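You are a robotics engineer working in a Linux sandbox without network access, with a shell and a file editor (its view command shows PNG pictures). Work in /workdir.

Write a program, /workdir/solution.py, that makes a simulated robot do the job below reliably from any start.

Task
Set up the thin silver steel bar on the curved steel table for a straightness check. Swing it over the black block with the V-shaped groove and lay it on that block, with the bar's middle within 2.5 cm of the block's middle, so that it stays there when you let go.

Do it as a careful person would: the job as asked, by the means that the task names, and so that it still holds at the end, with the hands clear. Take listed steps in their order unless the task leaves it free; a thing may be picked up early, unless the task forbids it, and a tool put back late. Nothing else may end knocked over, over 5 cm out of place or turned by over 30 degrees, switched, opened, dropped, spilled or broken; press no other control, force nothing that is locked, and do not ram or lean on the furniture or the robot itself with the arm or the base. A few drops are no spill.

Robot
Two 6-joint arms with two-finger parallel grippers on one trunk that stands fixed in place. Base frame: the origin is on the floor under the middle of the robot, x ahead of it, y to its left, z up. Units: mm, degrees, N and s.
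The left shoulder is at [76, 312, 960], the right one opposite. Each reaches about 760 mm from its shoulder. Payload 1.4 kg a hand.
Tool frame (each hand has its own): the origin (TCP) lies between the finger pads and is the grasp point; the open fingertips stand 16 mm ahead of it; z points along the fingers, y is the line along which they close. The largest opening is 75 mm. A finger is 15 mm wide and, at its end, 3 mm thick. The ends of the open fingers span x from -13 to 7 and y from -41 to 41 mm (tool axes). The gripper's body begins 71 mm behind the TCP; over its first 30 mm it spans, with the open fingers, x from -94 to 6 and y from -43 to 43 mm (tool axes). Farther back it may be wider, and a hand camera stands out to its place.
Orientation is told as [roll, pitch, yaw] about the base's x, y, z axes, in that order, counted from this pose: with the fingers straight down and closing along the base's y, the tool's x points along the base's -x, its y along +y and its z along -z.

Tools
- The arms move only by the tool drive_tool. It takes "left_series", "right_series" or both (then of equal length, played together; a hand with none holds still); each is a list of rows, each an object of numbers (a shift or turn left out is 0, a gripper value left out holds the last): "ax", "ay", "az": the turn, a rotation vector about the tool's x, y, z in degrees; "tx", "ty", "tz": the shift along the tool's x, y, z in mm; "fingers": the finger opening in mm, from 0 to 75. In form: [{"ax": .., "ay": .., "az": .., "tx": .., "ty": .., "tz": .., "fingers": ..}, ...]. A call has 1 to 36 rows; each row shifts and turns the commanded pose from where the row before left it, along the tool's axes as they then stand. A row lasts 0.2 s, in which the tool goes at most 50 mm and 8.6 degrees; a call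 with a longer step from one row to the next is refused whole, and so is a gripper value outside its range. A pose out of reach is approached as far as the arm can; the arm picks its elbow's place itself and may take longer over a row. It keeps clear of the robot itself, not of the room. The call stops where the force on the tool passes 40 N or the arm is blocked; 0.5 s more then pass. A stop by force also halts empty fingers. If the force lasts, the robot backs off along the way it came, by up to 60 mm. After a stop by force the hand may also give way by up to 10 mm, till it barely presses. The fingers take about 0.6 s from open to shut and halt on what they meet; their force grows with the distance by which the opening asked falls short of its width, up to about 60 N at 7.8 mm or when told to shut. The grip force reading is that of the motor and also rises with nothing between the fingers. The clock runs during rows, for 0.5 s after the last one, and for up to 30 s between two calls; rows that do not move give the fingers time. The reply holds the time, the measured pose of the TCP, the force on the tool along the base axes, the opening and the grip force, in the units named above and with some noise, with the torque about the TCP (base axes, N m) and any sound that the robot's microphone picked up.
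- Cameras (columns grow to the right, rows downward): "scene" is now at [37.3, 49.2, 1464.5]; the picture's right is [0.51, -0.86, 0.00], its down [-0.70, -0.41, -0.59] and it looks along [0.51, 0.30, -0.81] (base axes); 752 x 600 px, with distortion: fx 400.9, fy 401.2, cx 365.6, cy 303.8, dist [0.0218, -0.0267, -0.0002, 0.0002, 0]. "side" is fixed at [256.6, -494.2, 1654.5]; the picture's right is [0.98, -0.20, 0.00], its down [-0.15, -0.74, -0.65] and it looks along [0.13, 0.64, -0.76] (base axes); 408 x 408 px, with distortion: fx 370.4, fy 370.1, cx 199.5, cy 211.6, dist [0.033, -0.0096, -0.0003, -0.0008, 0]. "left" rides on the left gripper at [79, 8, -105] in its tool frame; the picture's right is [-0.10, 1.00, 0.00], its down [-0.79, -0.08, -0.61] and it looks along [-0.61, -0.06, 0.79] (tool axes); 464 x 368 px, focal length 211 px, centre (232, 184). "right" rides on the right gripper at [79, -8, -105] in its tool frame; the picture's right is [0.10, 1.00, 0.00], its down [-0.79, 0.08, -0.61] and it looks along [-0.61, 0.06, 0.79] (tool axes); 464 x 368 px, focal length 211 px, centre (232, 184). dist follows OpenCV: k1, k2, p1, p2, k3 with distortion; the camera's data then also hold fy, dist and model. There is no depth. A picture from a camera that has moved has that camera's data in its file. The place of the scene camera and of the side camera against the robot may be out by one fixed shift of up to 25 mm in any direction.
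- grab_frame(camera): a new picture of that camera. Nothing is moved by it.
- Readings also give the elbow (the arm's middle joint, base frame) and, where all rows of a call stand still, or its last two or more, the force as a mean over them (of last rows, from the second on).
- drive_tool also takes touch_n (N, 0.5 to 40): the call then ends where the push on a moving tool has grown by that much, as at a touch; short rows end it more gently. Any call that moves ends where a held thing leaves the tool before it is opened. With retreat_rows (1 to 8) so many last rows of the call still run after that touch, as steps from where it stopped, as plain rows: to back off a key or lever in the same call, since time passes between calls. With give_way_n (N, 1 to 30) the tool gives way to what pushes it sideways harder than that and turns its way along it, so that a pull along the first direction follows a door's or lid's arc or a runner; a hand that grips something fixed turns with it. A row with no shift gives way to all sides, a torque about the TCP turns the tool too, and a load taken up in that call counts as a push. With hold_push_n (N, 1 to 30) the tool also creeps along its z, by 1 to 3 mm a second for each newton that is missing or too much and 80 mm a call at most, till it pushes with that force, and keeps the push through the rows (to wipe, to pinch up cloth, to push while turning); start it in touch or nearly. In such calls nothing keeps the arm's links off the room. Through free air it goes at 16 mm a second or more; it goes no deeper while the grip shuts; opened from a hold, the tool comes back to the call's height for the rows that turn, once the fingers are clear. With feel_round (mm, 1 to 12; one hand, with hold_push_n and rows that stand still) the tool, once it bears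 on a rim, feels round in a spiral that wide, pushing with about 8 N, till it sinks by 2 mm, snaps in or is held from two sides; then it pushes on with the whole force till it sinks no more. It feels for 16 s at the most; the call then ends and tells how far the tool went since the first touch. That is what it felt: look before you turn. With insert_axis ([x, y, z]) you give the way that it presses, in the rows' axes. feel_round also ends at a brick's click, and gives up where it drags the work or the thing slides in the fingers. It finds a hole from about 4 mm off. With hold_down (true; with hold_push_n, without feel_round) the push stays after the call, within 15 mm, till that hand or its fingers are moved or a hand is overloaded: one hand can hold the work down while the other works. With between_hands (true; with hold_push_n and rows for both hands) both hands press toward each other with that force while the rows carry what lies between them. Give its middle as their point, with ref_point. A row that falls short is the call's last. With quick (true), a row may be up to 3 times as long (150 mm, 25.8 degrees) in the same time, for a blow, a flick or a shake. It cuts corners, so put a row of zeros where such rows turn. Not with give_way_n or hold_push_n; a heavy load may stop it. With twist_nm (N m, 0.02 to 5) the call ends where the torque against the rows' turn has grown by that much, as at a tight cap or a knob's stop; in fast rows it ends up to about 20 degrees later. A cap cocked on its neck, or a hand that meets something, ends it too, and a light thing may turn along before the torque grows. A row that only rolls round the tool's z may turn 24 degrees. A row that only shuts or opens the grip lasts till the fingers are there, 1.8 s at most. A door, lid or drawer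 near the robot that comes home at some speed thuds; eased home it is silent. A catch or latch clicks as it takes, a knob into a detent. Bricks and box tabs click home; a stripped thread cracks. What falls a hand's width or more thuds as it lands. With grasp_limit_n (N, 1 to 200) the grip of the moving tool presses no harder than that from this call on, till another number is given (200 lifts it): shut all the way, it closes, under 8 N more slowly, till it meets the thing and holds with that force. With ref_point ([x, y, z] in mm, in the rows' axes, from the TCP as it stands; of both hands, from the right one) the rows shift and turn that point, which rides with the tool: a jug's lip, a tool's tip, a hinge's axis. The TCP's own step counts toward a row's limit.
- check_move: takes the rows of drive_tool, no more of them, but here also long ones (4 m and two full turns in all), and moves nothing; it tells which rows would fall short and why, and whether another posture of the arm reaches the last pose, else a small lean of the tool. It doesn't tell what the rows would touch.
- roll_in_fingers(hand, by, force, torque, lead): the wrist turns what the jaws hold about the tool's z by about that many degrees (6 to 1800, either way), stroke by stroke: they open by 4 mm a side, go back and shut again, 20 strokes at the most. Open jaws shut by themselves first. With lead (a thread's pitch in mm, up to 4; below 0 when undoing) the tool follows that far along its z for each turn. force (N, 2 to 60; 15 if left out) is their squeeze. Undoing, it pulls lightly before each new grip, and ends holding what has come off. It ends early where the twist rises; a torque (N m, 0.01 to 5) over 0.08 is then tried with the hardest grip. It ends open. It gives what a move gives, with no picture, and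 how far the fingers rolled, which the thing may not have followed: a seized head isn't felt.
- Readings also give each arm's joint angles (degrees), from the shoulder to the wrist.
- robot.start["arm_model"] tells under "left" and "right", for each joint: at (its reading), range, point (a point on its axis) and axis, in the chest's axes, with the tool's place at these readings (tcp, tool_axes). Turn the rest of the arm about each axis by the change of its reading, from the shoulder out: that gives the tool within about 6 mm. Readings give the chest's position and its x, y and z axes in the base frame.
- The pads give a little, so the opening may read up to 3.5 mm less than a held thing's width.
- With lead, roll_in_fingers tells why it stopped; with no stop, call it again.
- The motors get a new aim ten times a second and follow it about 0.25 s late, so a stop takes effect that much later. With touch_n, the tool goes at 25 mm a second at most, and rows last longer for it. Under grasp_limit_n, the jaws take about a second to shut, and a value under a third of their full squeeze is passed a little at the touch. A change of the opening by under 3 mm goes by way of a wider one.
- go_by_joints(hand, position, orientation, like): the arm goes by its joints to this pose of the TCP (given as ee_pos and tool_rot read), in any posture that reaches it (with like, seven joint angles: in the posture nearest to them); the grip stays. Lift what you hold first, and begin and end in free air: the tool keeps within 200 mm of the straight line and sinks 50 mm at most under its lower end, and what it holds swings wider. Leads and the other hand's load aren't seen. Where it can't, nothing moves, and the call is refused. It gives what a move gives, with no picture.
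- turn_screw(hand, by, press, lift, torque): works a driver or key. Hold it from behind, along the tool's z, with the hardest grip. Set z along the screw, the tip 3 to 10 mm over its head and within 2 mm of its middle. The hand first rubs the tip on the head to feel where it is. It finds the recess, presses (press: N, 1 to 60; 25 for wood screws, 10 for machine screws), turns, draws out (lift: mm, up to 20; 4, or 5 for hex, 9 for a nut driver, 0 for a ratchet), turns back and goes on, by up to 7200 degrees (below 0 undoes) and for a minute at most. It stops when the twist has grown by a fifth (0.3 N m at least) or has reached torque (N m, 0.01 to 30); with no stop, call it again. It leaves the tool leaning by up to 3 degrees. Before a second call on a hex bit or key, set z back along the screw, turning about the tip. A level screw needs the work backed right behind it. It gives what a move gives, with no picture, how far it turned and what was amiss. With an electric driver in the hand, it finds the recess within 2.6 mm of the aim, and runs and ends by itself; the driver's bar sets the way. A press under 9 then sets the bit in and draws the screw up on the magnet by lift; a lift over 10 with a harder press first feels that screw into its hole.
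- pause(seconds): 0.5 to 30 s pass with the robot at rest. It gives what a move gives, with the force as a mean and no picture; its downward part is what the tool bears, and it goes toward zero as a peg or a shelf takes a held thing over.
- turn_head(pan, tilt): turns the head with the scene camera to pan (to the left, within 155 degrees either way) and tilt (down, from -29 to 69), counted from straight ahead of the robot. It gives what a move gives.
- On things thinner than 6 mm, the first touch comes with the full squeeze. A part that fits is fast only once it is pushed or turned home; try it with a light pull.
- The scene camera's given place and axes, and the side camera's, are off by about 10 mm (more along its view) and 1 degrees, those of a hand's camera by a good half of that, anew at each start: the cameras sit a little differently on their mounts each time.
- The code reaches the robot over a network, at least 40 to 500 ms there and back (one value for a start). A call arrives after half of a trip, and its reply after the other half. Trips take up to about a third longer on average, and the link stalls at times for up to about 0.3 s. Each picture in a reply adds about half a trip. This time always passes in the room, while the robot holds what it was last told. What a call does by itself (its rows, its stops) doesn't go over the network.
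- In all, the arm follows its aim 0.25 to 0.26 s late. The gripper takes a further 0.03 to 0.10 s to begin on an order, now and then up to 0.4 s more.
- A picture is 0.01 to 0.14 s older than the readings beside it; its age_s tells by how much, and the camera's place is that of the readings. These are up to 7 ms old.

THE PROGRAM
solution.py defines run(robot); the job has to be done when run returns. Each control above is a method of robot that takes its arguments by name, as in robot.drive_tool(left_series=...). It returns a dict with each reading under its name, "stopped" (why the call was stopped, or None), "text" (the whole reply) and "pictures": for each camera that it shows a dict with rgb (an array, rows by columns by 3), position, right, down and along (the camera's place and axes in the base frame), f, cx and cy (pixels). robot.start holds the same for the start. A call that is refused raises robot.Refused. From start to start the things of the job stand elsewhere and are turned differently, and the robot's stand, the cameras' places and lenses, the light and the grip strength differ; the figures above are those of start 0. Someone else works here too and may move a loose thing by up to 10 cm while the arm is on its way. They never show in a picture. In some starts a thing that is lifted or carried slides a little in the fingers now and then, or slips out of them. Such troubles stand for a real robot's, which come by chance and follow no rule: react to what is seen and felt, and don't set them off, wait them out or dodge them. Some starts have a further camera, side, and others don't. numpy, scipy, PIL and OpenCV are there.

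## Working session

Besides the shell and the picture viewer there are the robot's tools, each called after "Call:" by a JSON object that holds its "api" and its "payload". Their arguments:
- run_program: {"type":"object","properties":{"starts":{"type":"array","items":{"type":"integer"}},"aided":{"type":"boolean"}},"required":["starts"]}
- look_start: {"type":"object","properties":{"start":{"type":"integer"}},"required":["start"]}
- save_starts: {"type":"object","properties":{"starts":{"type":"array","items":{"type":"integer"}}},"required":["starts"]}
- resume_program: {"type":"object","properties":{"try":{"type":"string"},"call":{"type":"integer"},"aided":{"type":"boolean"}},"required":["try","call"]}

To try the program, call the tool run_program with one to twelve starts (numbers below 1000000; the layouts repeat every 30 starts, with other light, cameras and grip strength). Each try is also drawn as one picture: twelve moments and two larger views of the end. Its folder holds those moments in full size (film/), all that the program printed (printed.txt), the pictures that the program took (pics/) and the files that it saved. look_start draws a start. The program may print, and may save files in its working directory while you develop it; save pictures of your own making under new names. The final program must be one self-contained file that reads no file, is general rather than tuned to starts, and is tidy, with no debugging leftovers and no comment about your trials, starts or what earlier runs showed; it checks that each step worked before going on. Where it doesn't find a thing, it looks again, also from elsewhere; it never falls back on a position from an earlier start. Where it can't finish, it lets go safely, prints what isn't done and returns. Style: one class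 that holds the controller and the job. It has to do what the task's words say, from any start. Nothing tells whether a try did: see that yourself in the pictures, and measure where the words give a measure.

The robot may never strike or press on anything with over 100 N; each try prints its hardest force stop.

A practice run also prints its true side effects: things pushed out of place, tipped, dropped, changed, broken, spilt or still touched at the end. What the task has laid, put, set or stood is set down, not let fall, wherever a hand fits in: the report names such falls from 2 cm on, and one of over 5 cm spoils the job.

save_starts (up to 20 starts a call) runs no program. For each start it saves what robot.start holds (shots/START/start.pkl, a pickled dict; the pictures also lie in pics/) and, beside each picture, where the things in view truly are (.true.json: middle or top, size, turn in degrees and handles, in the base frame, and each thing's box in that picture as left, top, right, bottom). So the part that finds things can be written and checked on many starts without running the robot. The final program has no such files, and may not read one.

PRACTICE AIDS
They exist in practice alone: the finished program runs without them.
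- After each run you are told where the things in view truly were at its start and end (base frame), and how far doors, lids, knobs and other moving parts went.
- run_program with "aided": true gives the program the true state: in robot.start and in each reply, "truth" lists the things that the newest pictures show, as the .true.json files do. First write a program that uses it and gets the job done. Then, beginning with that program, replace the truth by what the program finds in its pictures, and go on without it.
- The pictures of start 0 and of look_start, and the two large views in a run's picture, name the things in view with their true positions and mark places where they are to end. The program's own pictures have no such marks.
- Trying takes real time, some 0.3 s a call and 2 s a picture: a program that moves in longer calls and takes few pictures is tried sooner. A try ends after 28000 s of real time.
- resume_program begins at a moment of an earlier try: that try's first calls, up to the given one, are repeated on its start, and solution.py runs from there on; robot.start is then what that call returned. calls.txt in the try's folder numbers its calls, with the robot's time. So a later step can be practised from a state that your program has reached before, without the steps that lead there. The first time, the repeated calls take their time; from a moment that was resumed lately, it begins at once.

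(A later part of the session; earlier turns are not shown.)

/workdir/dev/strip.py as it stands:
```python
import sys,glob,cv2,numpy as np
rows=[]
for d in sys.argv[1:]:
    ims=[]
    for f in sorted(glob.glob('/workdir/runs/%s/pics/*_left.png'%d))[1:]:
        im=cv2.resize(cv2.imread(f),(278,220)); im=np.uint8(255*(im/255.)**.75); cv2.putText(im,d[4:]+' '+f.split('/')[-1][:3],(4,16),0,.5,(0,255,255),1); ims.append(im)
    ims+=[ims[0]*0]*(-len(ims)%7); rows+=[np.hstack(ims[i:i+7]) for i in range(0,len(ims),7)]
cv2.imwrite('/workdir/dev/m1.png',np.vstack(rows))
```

View /workdir/dev/m2.png

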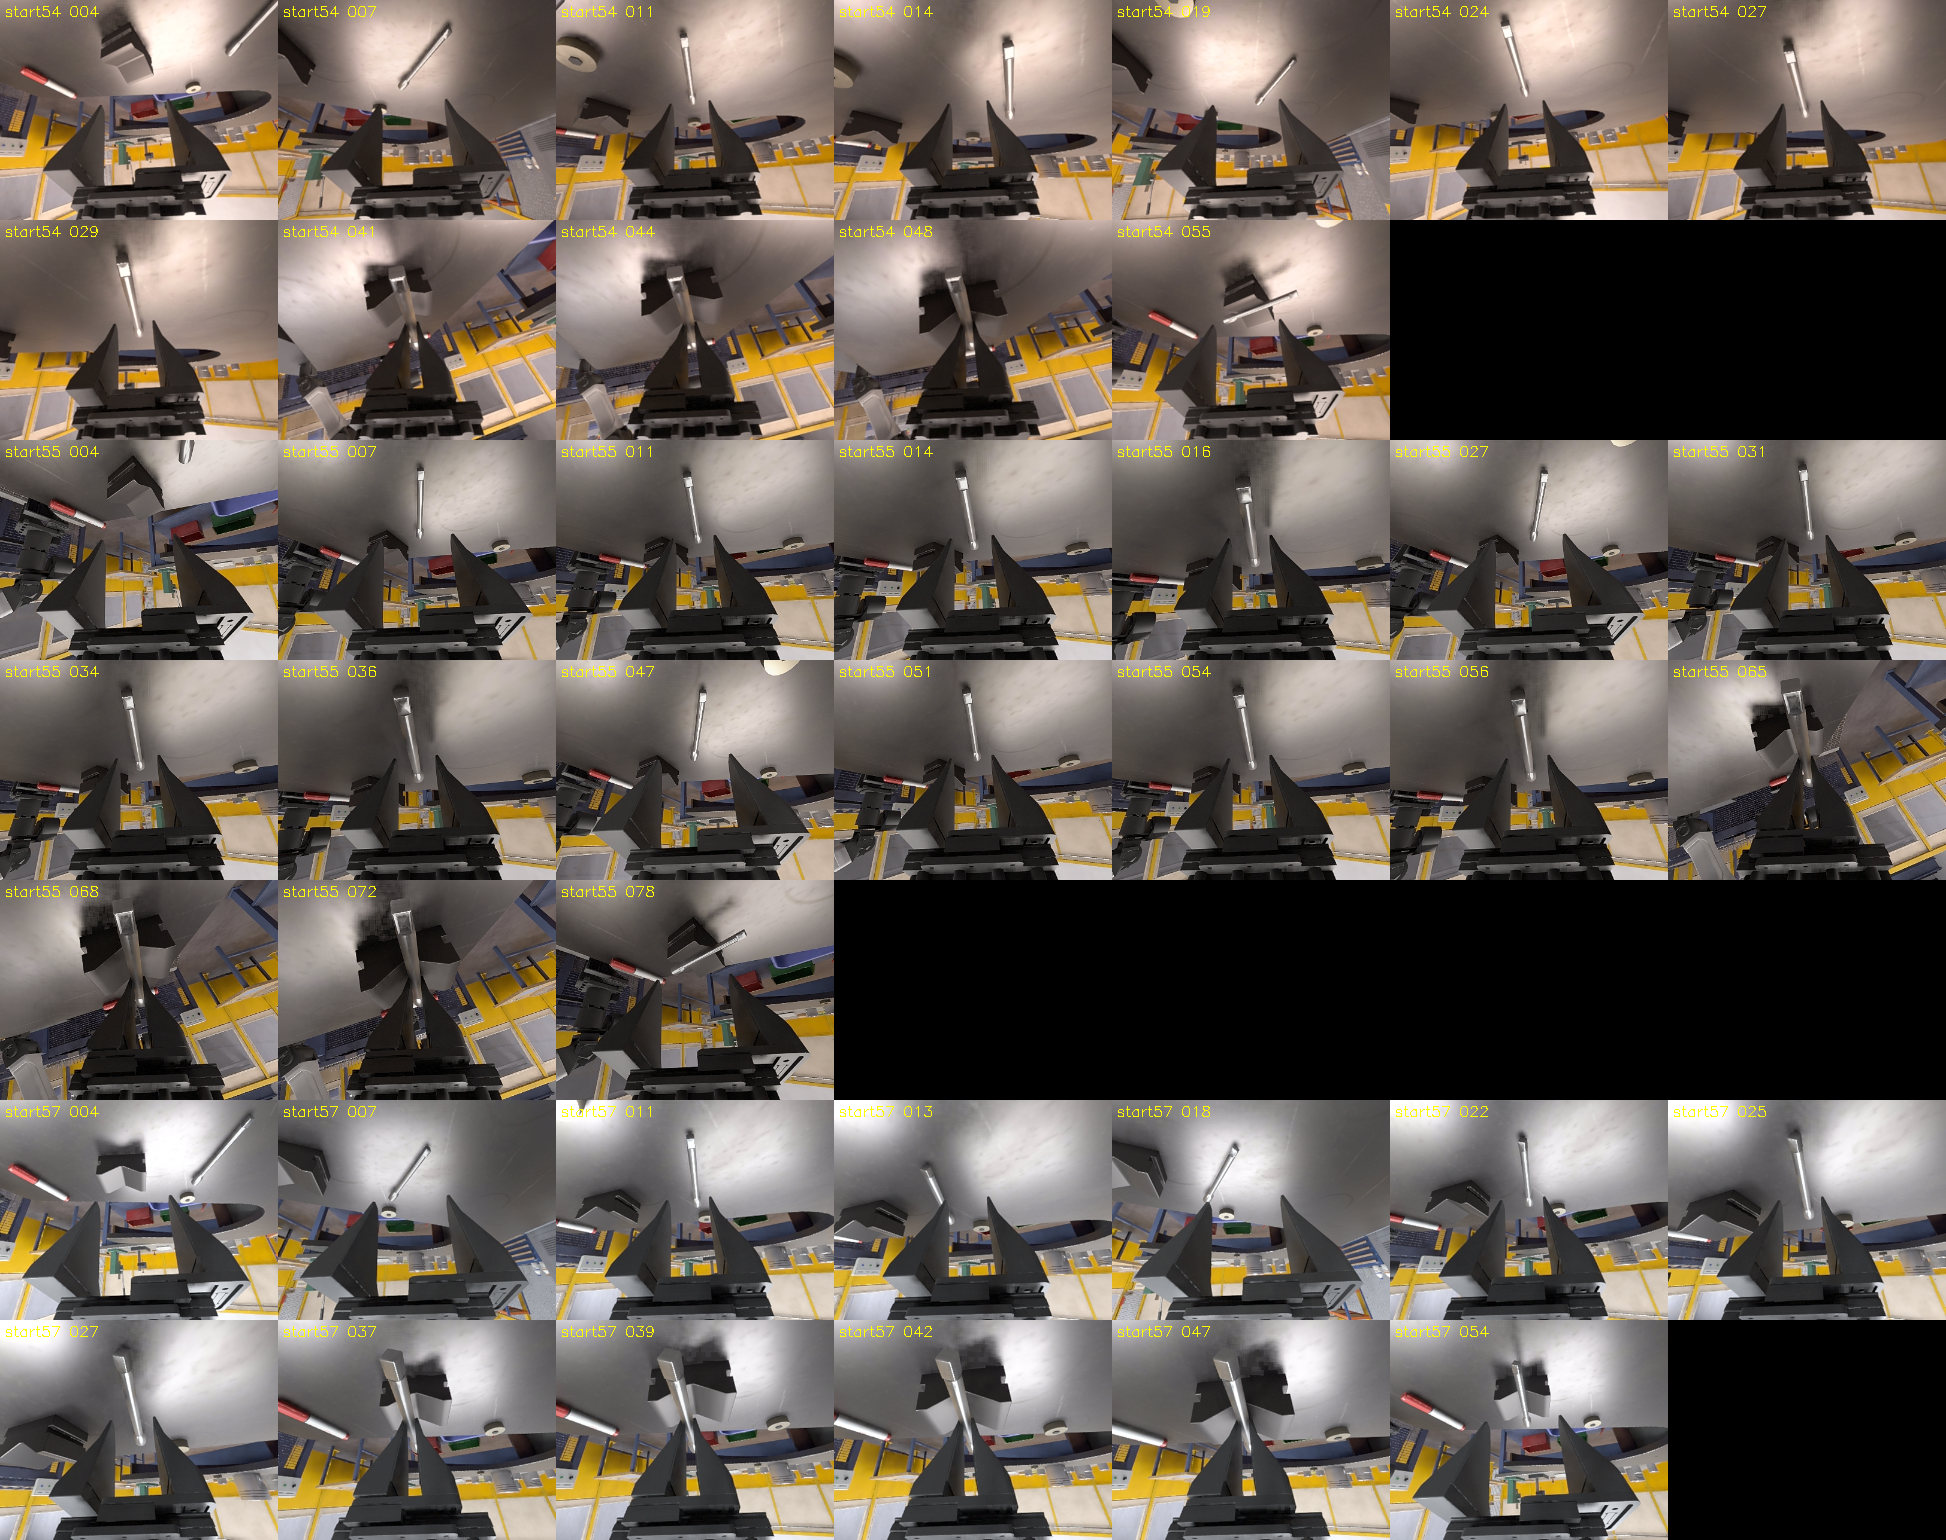

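View /workdir/dev/m1.png

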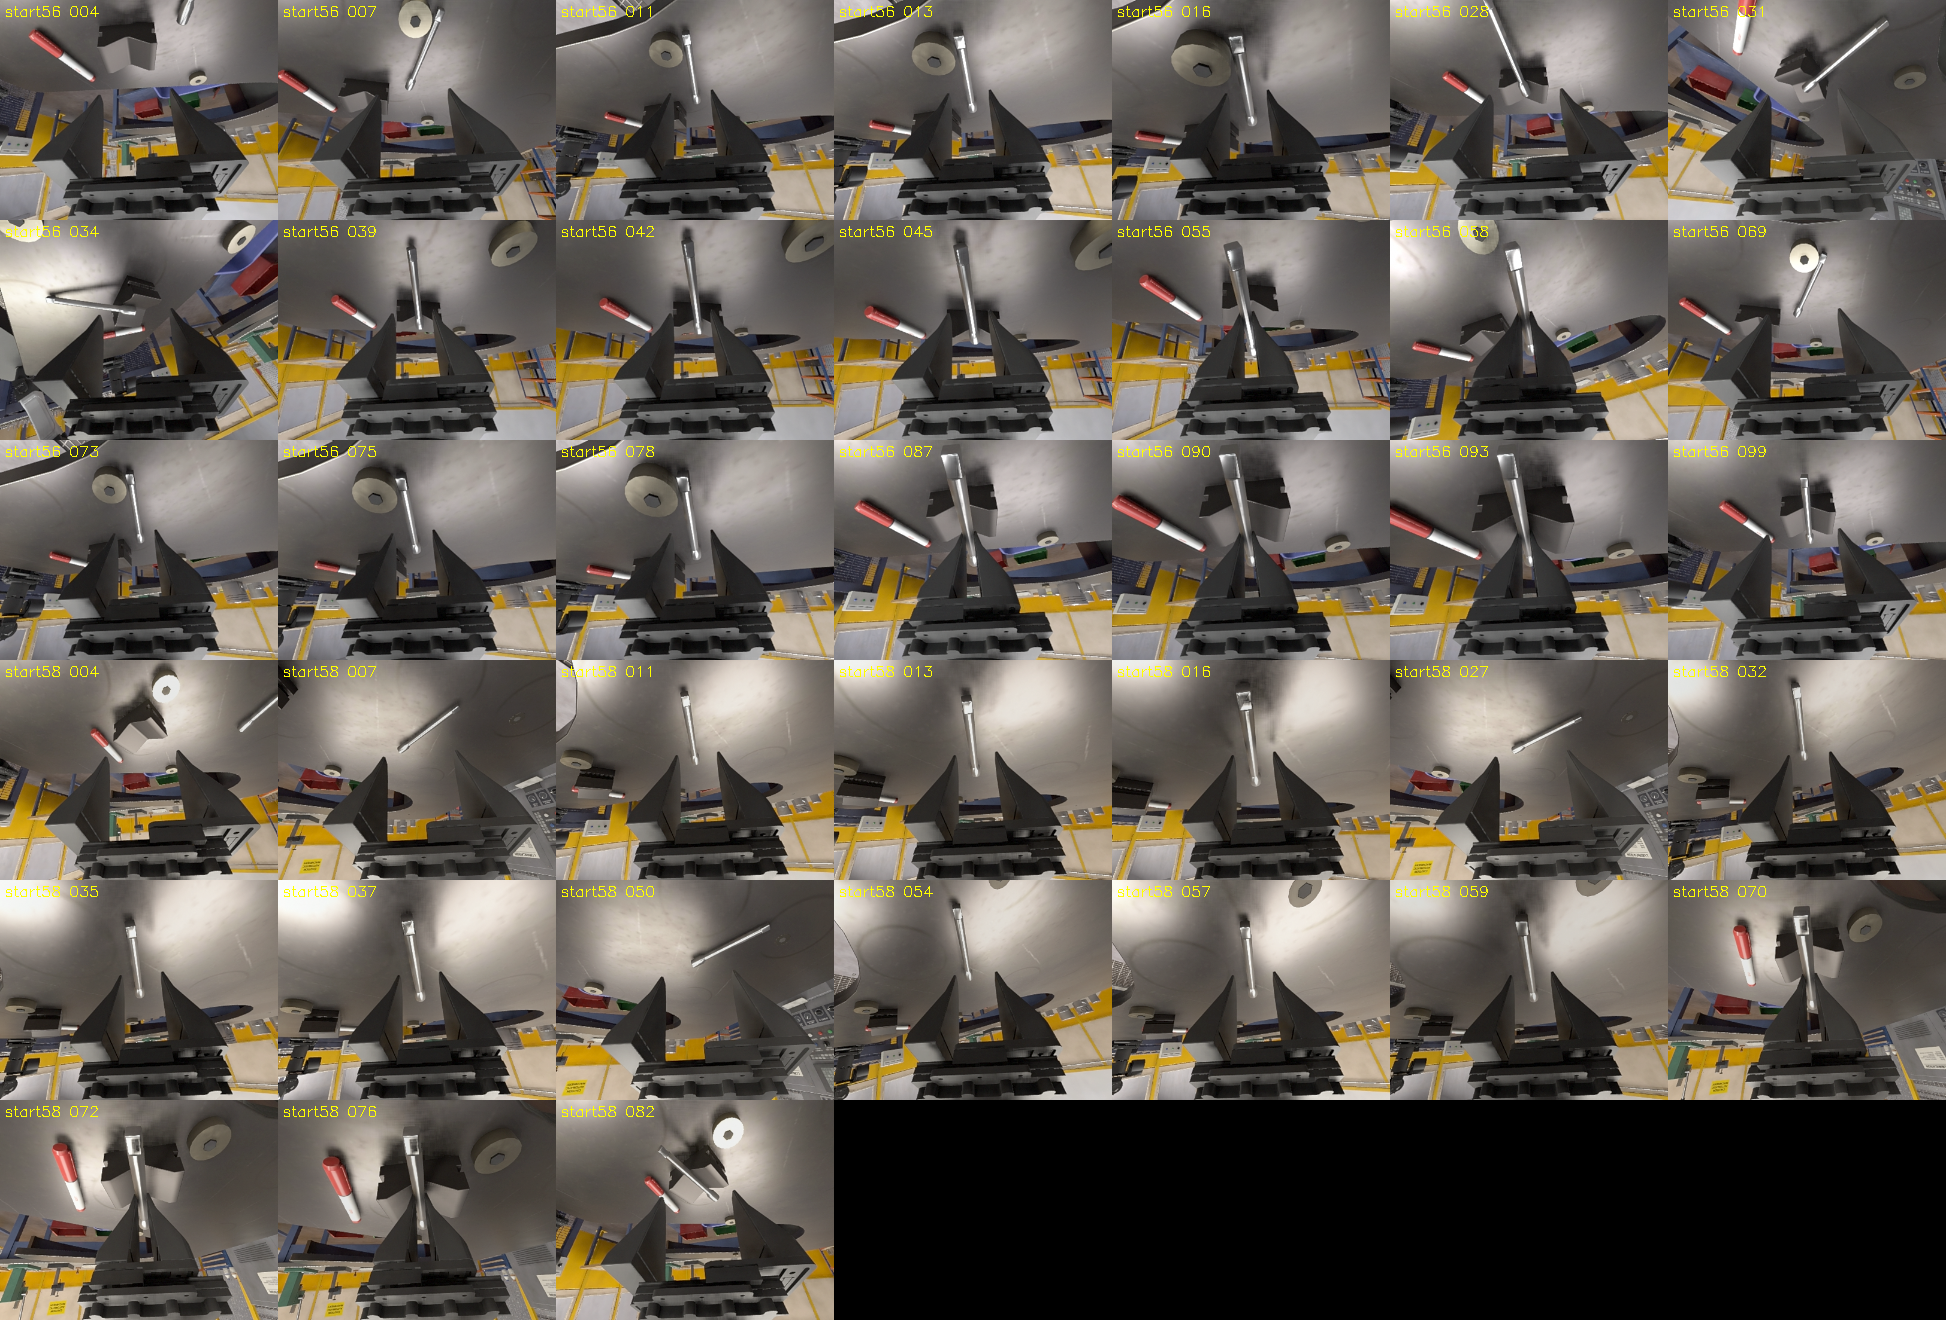

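```bash
cd /workdir; for s in 016_start55 016_start56 016_start58 016_start51 014_start129; do echo == $s; awk '{printf "%s:%s%s ", $1, ($4=="grab_frame"?"G":""), sprintf("%.1f",$2-p); p=$2}' runs/$s/calls.txt; echo; done; ls runs/016_start5{5,6,8}/film
```

```text
== 016_start55
1:G0.4 2:15.8 3:G0.4 4:5.7 5:G0.5 6:7.6 7:2.9 8:G0.5 9:4.6 10:G0.5 11:3.7 12:G0.4 13:3.9 14:2.5 15:2.5 16:1.3 17:3.1 18:1.5 19:2.7 20:G0.5 21:8.4 22:2.6 23:G0.4 24:5.3 25:G0.4 26:4.7 27:G0.5 28:5.0 29:2.5 30:2.5 31:1.6 32:3.0 33:1.5 34:2.6 35:G0.4 36:13.5 37:2.7 38:G0.4 39:5.2 40:G0.4 41:4.8 42:G0.4 43:4.9 44:2.6 45:2.5 46:1.6 47:3.1 48:4.8 49:G0.4 50:5.5 51:G0.4 52:5.6 53:2.7 54:G0.4 55:5.3 56:2.7 57:1.5 58:4.6 59:G0.5 60:11.4 
== 016_start56
1:G0.1 2:12.4 3:G0.1 4:5.6 5:G0.1 6:3.8 7:2.9 8:G0.1 9:3.8 10:G0.1 11:4.0 12:G0.1 13:4.3 14:2.3 15:2.2 16:1.1 17:2.7 18:3.0 19:1.4 20:2.4 21:G0.1 22:9.9 23:G0.1 24:14.4 25:G0.2 26:16.8 27:5.8 28:G0.2 29:6.2 30:G0.1 31:6.0 32:G0.2 33:5.9 34:1.8 35:1.9 36:1.0 37:1.1 38:1.3 39:2.6 40:G0.1 41:4.7 42:G0.2 43:3.6 44:2.3 45:2.2 46:2.3 47:1.5 48:2.9 49:1.2 50:2.7 51:G0.2 52:6.0 53:3.1 54:G0.1 55:4.0 56:G0.2 57:3.4 58:G0.1 59:3.4 60:1.8 61:2.2 62:2.3 63:1.1 64:2.7 65:3.0 66:G0.2 67:3.6 68:G0.2 69:4.6 70:2.3 71:G0.1 72:4.6 73:2.3 74:1.6 75:2.3 76:G0.2 77:8.1 
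== 016_start58
1:G0.3 2:11.6 3:G0.3 4:6.8 5:G0.4 6:4.1 7:4.4 8:G0.4 9:4.2 10:G0.3 11:4.4 12:G0.4 13:4.1 14:2.6 15:2.5 16:1.3 17:3.4 18:1.5 19:4.0 20:G0.4 21:5.9 22:5.2 23:G0.4 24:5.3 25:G0.5 26:4.7 27:G0.4 28:5.0 29:2.5 30:2.5 31:1.3 32:3.2 33:2.1 34:1.5 35:5.1 36:G0.5 37:5.6 38:5.5 39:G0.4 40:5.3 41:G0.4 42:4.6 43:G0.5 44:4.9 45:2.5 46:2.5 47:1.4 48:3.1 49:2.1 50:7.4 51:G0.4 52:5.1 53:G0.4 54:5.6 55:2.4 56:G0.4 57:4.2 58:2.4 59:1.3 60:3.2 61:G0.4 62:9.1 
== 016_start51
1:G0.2 2:10.4 3:G0.2 4:5.1 5:G0.3 6:4.4 7:3.4 8:G0.2 9:3.6 10:G0.2 11:4.3 12:G0.2 13:4.3 14:2.3 15:2.4 16:1.1 17:3.1 18:6.7 19:G0.2 20:4.9 21:G0.2 22:5.5 23:2.3 24:G0.2 25:4.5 26:2.2 27:1.3 28:4.1 29:G0.2 30:10.3 
== 014_start129
1:G0.1 2:12.6 3:G0.1 4:5.4 5:G0.0 6:6.7 7:3.3 8:G0.1 9:4.7 10:G0.0 11:4.7 12:1.0 13:3.1 14:G0.1 15:6.4 16:3.2 17:G0.1 18:4.6 19:G0.1 20:4.3 21:G0.1 22:4.3 23:2.2 24:2.2 25:1.2 26:3.4 27:1.2 28:2.5 29:G0.1 30:6.9 31:2.3 32:G0.1 33:4.2 34:G0.1 35:4.1 36:G0.1 37:4.4 38:2.3 39:2.2 40:1.5 41:2.7 42:7.3 43:G0.0 44:4.8 45:G0.0 46:5.2 47:1.8 48:G0.1 49:5.2 50:G0.1 51:8.1 52:G0.1 53:4.7 54:G0.1 55:4.9 56:2.0 57:G0.1 58:3.1 59:2.0 60:1.2 61:5.7 62:G0.1 63:8.4 
runs/016_start55/film:
00_0s.png
01_16s.png
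02_31s.png
03_47s.png
04_61s.png
05_78s.png
06_91s.png
07_116s.png
08_135s.png
09_155s.png
10_174s.png
11_190s.png

runs/016_start56/film:
00_0s.png
01_13s.png
02_33s.png
03_46s.png
04_63s.png
05_100s.png
06_112s.png
07_133s.png
08_149s.png
09_169s.png
10_201s.png
11_216s.png

runs/016_start58/film:
00_0s.png
01_12s.png
02_28s.png
03_52s.png
04_63s.png
05_74s.png
06_87s.png
07_103s.png
08_120s.png
09_150s.png
10_171s.png
11_185s.png
```

View /workdir/dev/m0.png

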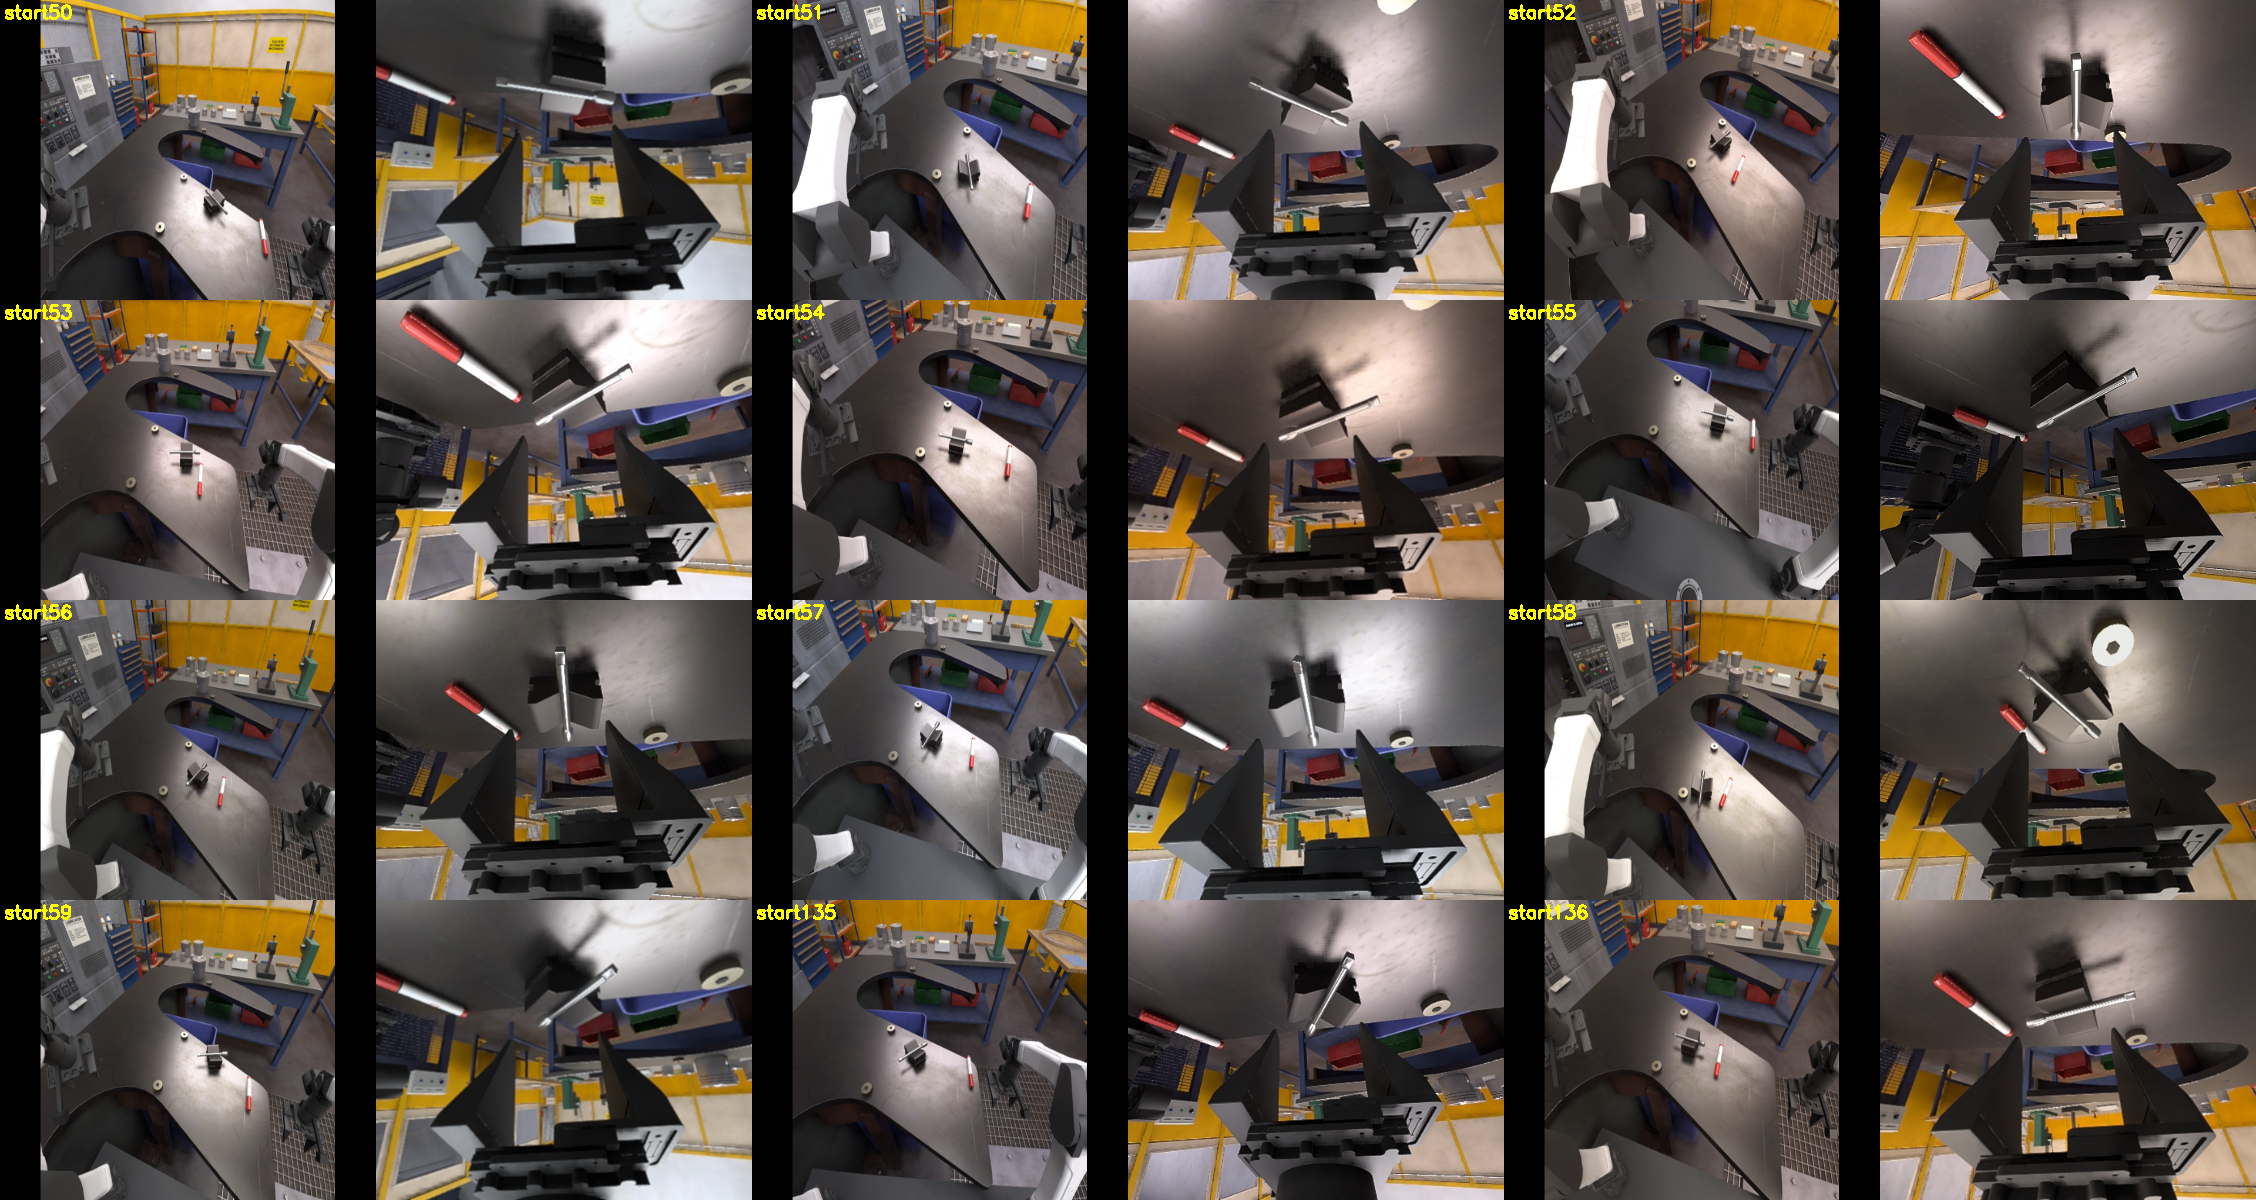

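Call:
{"api": "run_program", "payload": {"starts": [3001,3002,3004,3005,3007,3008,3010,3011,3013,3017,3018,3019], "aided": false}}

```text
start 3001: the program ran to its end; ended at 107 s after 33 calls; force stops 0; side effects: none; picture: runs/017_start3001/film.png
truly, at the start (base frame, mm): extension bar middle [476.0, 171.0, 954.0], turned 150.0 degrees; vee block middle [621.0, 105.0, 969.0], turned -101.0 degrees; marker pen middle [530.0, -113.0, 954.0], turned -180.0 degrees
truly, at the end (base frame, mm): extension bar middle [616.0, 106.0, 983.0], turned 169.0 degrees; vee block middle [621.0, 105.0, 969.0], turned -101.0 degrees; marker pen middle [530.0, -113.0, 954.0], turned -180.0 degrees
The bar lies on the block.

start 3002: the program ran to its end; ended at 118 s after 33 calls; force stops 0; side effects: none; picture: runs/017_start3002/film.png
truly, at the start (base frame, mm): extension bar middle [578.0, 291.0, 954.0], turned 150.0 degrees; vee block middle [598.0, 137.0, 969.0], turned 104.0 degrees; marker pen middle [480.0, 12.0, 954.0], turned -180.0 degrees
truly, at the end (base frame, mm): extension bar middle [591.0, 135.0, 983.0], turned -167.0 degrees; vee block middle [598.0, 137.0, 969.0], turned 104.0 degrees; marker pen middle [480.0, 12.0, 954.0], turned -180.0 degrees
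The bar lies on the block.

start 3004: the program ran to its end; ended at 128 s after 42 calls; force stops 0; side effects: none; picture: runs/017_start3004/film.png
truly, at the start (base frame, mm): extension bar middle [528.0, 184.0, 954.0], turned 150.0 degrees; vee block middle [535.0, 66.0, 969.0], turned 116.0 degrees; marker pen middle [480.0, -155.0, 954.0], turned -180.0 degrees
truly, at the end (base frame, mm): extension bar middle [526.0, 64.0, 980.0], turned -155.0 degrees; vee block middle [535.0, 66.0, 969.0], turned 117.0 degrees; marker pen middle [480.0, -155.0, 954.0], turned -180.0 degrees
The bar lies on the block.

start 3005: the program ran to its end; ended at 107 s after 31 calls; force stops 0; side effects: none; picture: runs/017_start3005/film.png
truly, at the start (base frame, mm): extension bar middle [606.0, 278.0, 954.0], turned 150.0 degrees; vee block middle [615.0, 99.0, 969.0], turned -105.0 degrees; marker pen middle [483.0, -20.0, 954.0], turned -180.0 degrees
truly, at the end (base frame, mm): extension bar middle [610.0, 100.0, 983.0], turned 165.0 degrees; vee block middle [615.0, 99.0, 969.0], turned -105.0 degrees; marker pen middle [483.0, -20.0, 954.0], turned -180.0 degrees
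The bar lies on the block.

start 3007: the program ran to its end; ended at 117 s after 30 calls; force stops 0; side effects: none; picture: runs/017_start3007/film.png
truly, at the start (base frame, mm): extension bar middle [427.0, 201.0, 954.0], turned 150.0 degrees; vee block middle [584.0, 155.0, 969.0], turned 174.0 degrees; marker pen middle [480.0, -65.0, 954.0], turned -180.0 degrees
truly, at the end (base frame, mm): extension bar middle [586.0, 168.0, 983.0], turned 83.0 degrees; vee block middle [584.0, 155.0, 969.0], turned 174.0 degrees; marker pen middle [480.0, -65.0, 954.0], turned -180.0 degrees
The bar lies on the block.

start 3008: the program ran to its end; ended at 95 s after 32 calls; force stops 0; side effects: none; picture: runs/017_start3008/film.png
truly, at the start (base frame, mm): extension bar middle [418.0, 404.0, 954.0], turned 150.0 degrees; vee block middle [529.0, 270.0, 969.0], turned -177.0 degrees; marker pen middle [480.0, 138.0, 954.0], turned -180.0 degrees
truly, at the end (base frame, mm): extension bar middle [529.0, 280.0, 983.0], turned 92.0 degrees; vee block middle [529.0, 270.0, 969.0], turned -177.0 degrees; marker pen middle [480.0, 138.0, 954.0], turned -180.0 degrees
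The bar lies on the block.

start 3010: the program ran to its end; ended at 87 s after 30 calls; force stops 0; side effects: none; picture: runs/017_start3010/film.png
truly, at the start (base frame, mm): extension bar middle [417.0, 355.0, 954.0], turned 150.0 degrees; vee block middle [414.0, 228.0, 969.0], turned -2.0 degrees; marker pen middle [480.0, 97.0, 954.0], turned -180.0 degrees
truly, at the end (base frame, mm): extension bar middle [413.0, 241.0, 983.0], turned 89.0 degrees; vee block middle [414.0, 228.0, 969.0], turned -2.0 degrees; marker pen middle [480.0, 97.0, 954.0], turned -180.0 degrees
The bar lies on the block.

start 3011: the program ran to its end; ended at 132 s after 44 calls; force stops 0; side effects: none; picture: runs/017_start3011/film.png
truly, at the start (base frame, mm): extension bar middle [565.0, 362.0, 954.0], turned 150.0 degrees; vee block middle [481.0, 182.0, 969.0], turned 72.0 degrees; marker pen middle [480.0, -93.0, 954.0], turned -180.0 degrees
truly, at the end (base frame, mm): extension bar middle [474.0, 184.0, 983.0], turned 163.0 degrees; vee block middle [481.0, 182.0, 969.0], turned 72.0 degrees; marker pen middle [480.0, -93.0, 954.0], turned -180.0 degrees
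The bar lies on the block.

start 3013: the program ran to its end; ended at 132 s after 41 calls; force stops 0; side effects: none; picture: runs/017_start3013/film.png
truly, at the start (base frame, mm): extension bar middle [569.0, 351.0, 954.0], turned 150.0 degrees; vee block middle [504.0, 176.0, 969.0], turned -43.0 degrees; marker pen middle [480.0, 87.0, 954.0], turned -180.0 degrees
truly, at the end (base frame, mm): extension bar middle [494.0, 168.0, 983.0], turned -134.0 degrees; vee block middle [504.0, 176.0, 969.0], turned -42.0 degrees; marker pen middle [480.0, 87.0, 954.0], turned -180.0 degrees
The bar lies on the block.

start 3017: the program ran to its end; ended at 146 s after 44 calls; force stops 0; side effects: none; picture: runs/017_start3017/film.png
truly, at the start (base frame, mm): extension bar middle [519.0, 399.0, 954.0], turned 150.0 degrees; vee block middle [464.0, 86.0, 969.0], turned -54.0 degrees; marker pen middle [549.0, -20.0, 954.0], turned -180.0 degrees
truly, at the end (base frame, mm): extension bar middle [456.0, 80.0, 983.0], turned -145.0 degrees; vee block middle [464.0, 86.0, 969.0], turned -54.0 degrees; marker pen middle [549.0, -20.0, 954.0], turned -180.0 degrees
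The bar lies on the block.

start 3018: the program ran to its end; ended at 140 s after 54 calls; force stops 0; side effects: none; picture: runs/017_start3018/film.png
truly, at the start (base frame, mm): extension bar middle [431.0, 284.0, 954.0], turned 150.0 degrees; vee block middle [497.0, 112.0, 969.0], turned 93.0 degrees; marker pen middle [480.0, -113.0, 954.0], turned -180.0 degrees
truly, at the end (base frame, mm): extension bar middle [487.0, 111.0, 983.0], turned -176.0 degrees; vee block middle [497.0, 112.0, 969.0], turned 93.0 degrees; marker pen middle [480.0, -113.0, 954.0], turned -180.0 degrees
The bar lies on the block.

start 3019: the program ran to its end; ended at 87 s after 31 calls; force stops 0; side effects: none; picture: runs/017_start3019/film.png
truly, at the start (base frame, mm): extension bar middle [478.0, 374.0, 954.0], turned 150.0 degrees; vee block middle [488.0, 229.0, 969.0], turned 82.0 degrees; marker pen middle [480.0, 125.0, 954.0], turned -180.0 degrees
truly, at the end (base frame, mm): extension bar middle [482.0, 229.0, 983.0], turned 172.0 degrees; vee block middle [488.0, 229.0, 969.0], turned 82.0 degrees; marker pen middle [480.0, 125.0, 954.0], turned -180.0 degrees
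The bar lies on the block.
```

```bash
cd /workdir; python3 dev/strip.py 017_start3004 017_start3011 017_start3013; cp dev/m1.png dev/m2.png; python3 dev/strip.py 017_start3017 017_start3018; for s in 3004 3011 3013 3017 3018; do echo == $s; awk '{printf "%s:%s%s ", $1, ($4=="grab_frame"?"G":""), sprintf("%.1f",$2-p); p=$2}' runs/017_start$s/calls.txt; echo; done; cmp solution.py dev/core.py && cmp solution.py runs/017_start3019/solution.py && echo same
```

```text
== 3004
1:G0.2 2:14.7 3:G0.2 4:5.1 5:G0.2 6:7.0 7:2.5 8:G0.2 9:4.8 10:G0.1 11:4.9 12:1.0 13:2.5 14:G0.1 15:8.2 16:G0.2 17:7.4 18:6.1 19:G0.2 20:4.4 21:G0.2 22:4.2 23:G0.2 24:4.3 25:2.3 26:2.3 27:1.2 28:2.9 29:1.8 30:5.0 31:G0.2 32:4.3 33:G0.2 34:4.8 35:2.1 36:G0.2 37:3.3 38:2.4 39:1.2 40:3.8 41:G0.2 42:11.0 
== 3011
1:G0.3 2:13.7 3:G0.5 4:6.1 5:G0.5 6:6.5 7:4.0 8:G0.5 9:5.4 10:G0.4 11:4.5 12:G0.4 13:4.7 14:2.5 15:2.6 16:1.6 17:3.1 18:2.2 19:5.0 20:G0.5 21:5.1 22:G0.4 23:5.2 24:G0.5 25:5.8 26:2.5 27:G0.5 28:5.6 29:G0.4 30:4.0 31:G0.4 32:4.7 33:G0.4 34:4.3 35:G0.4 36:4.9 37:2.6 38:G0.4 39:3.9 40:2.4 41:1.3 42:2.4 43:G0.4 44:8.3 
== 3013
1:G0.2 2:10.1 3:5.8 4:G0.2 5:10.3 6:G0.2 7:5.6 8:3.6 9:G0.2 10:4.5 11:G0.2 12:4.7 13:1.1 14:3.8 15:G0.2 16:14.3 17:3.2 18:G0.2 19:4.8 20:G0.2 21:4.7 22:G0.2 23:4.5 24:2.3 25:2.3 26:1.6 27:3.0 28:2.0 29:7.0 30:G0.2 31:4.0 32:G0.3 33:4.2 34:1.8 35:G0.2 36:3.0 37:2.4 38:1.3 39:5.0 40:G0.3 41:7.8 
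== 3017
1:G0.3 2:14.2 3:G0.4 4:12.0 5:G0.4 6:5.7 7:4.1 8:G0.4 9:5.0 10:G0.4 11:4.7 12:G0.4 13:4.7 14:2.5 15:2.4 16:1.3 17:3.2 18:7.9 19:G0.4 20:5.3 21:G0.3 22:5.2 23:G0.3 24:5.3 25:2.5 26:G0.4 27:5.1 28:2.1 29:G0.3 30:3.6 31:G0.4 32:4.9 33:G0.4 34:4.5 35:G0.4 36:4.4 37:2.5 38:G0.4 39:3.5 40:2.3 41:1.2 42:4.9 43:G0.4 44:14.7 
== 3018
1:G0.1 2:14.0 3:G0.1 4:5.9 5:G0.1 6:4.8 7:3.1 8:G0.1 9:4.5 10:G0.2 11:4.8 12:1.0 13:2.9 14:G0.2 15:5.0 16:2.9 17:G0.1 18:4.5 19:G0.1 20:4.3 21:G0.1 22:4.6 23:2.2 24:2.2 25:1.2 26:2.5 27:1.3 28:2.5 29:G0.1 30:7.3 31:2.5 32:G0.1 33:4.6 34:G0.1 35:3.2 36:G0.2 37:3.3 38:2.3 39:2.2 40:1.0 41:2.8 42:3.7 43:G0.1 44:4.2 45:G0.2 46:4.3 47:2.2 48:G0.1 49:3.3 50:1.9 51:1.9 52:2.7 53:G0.1 54:10.1 
same
```

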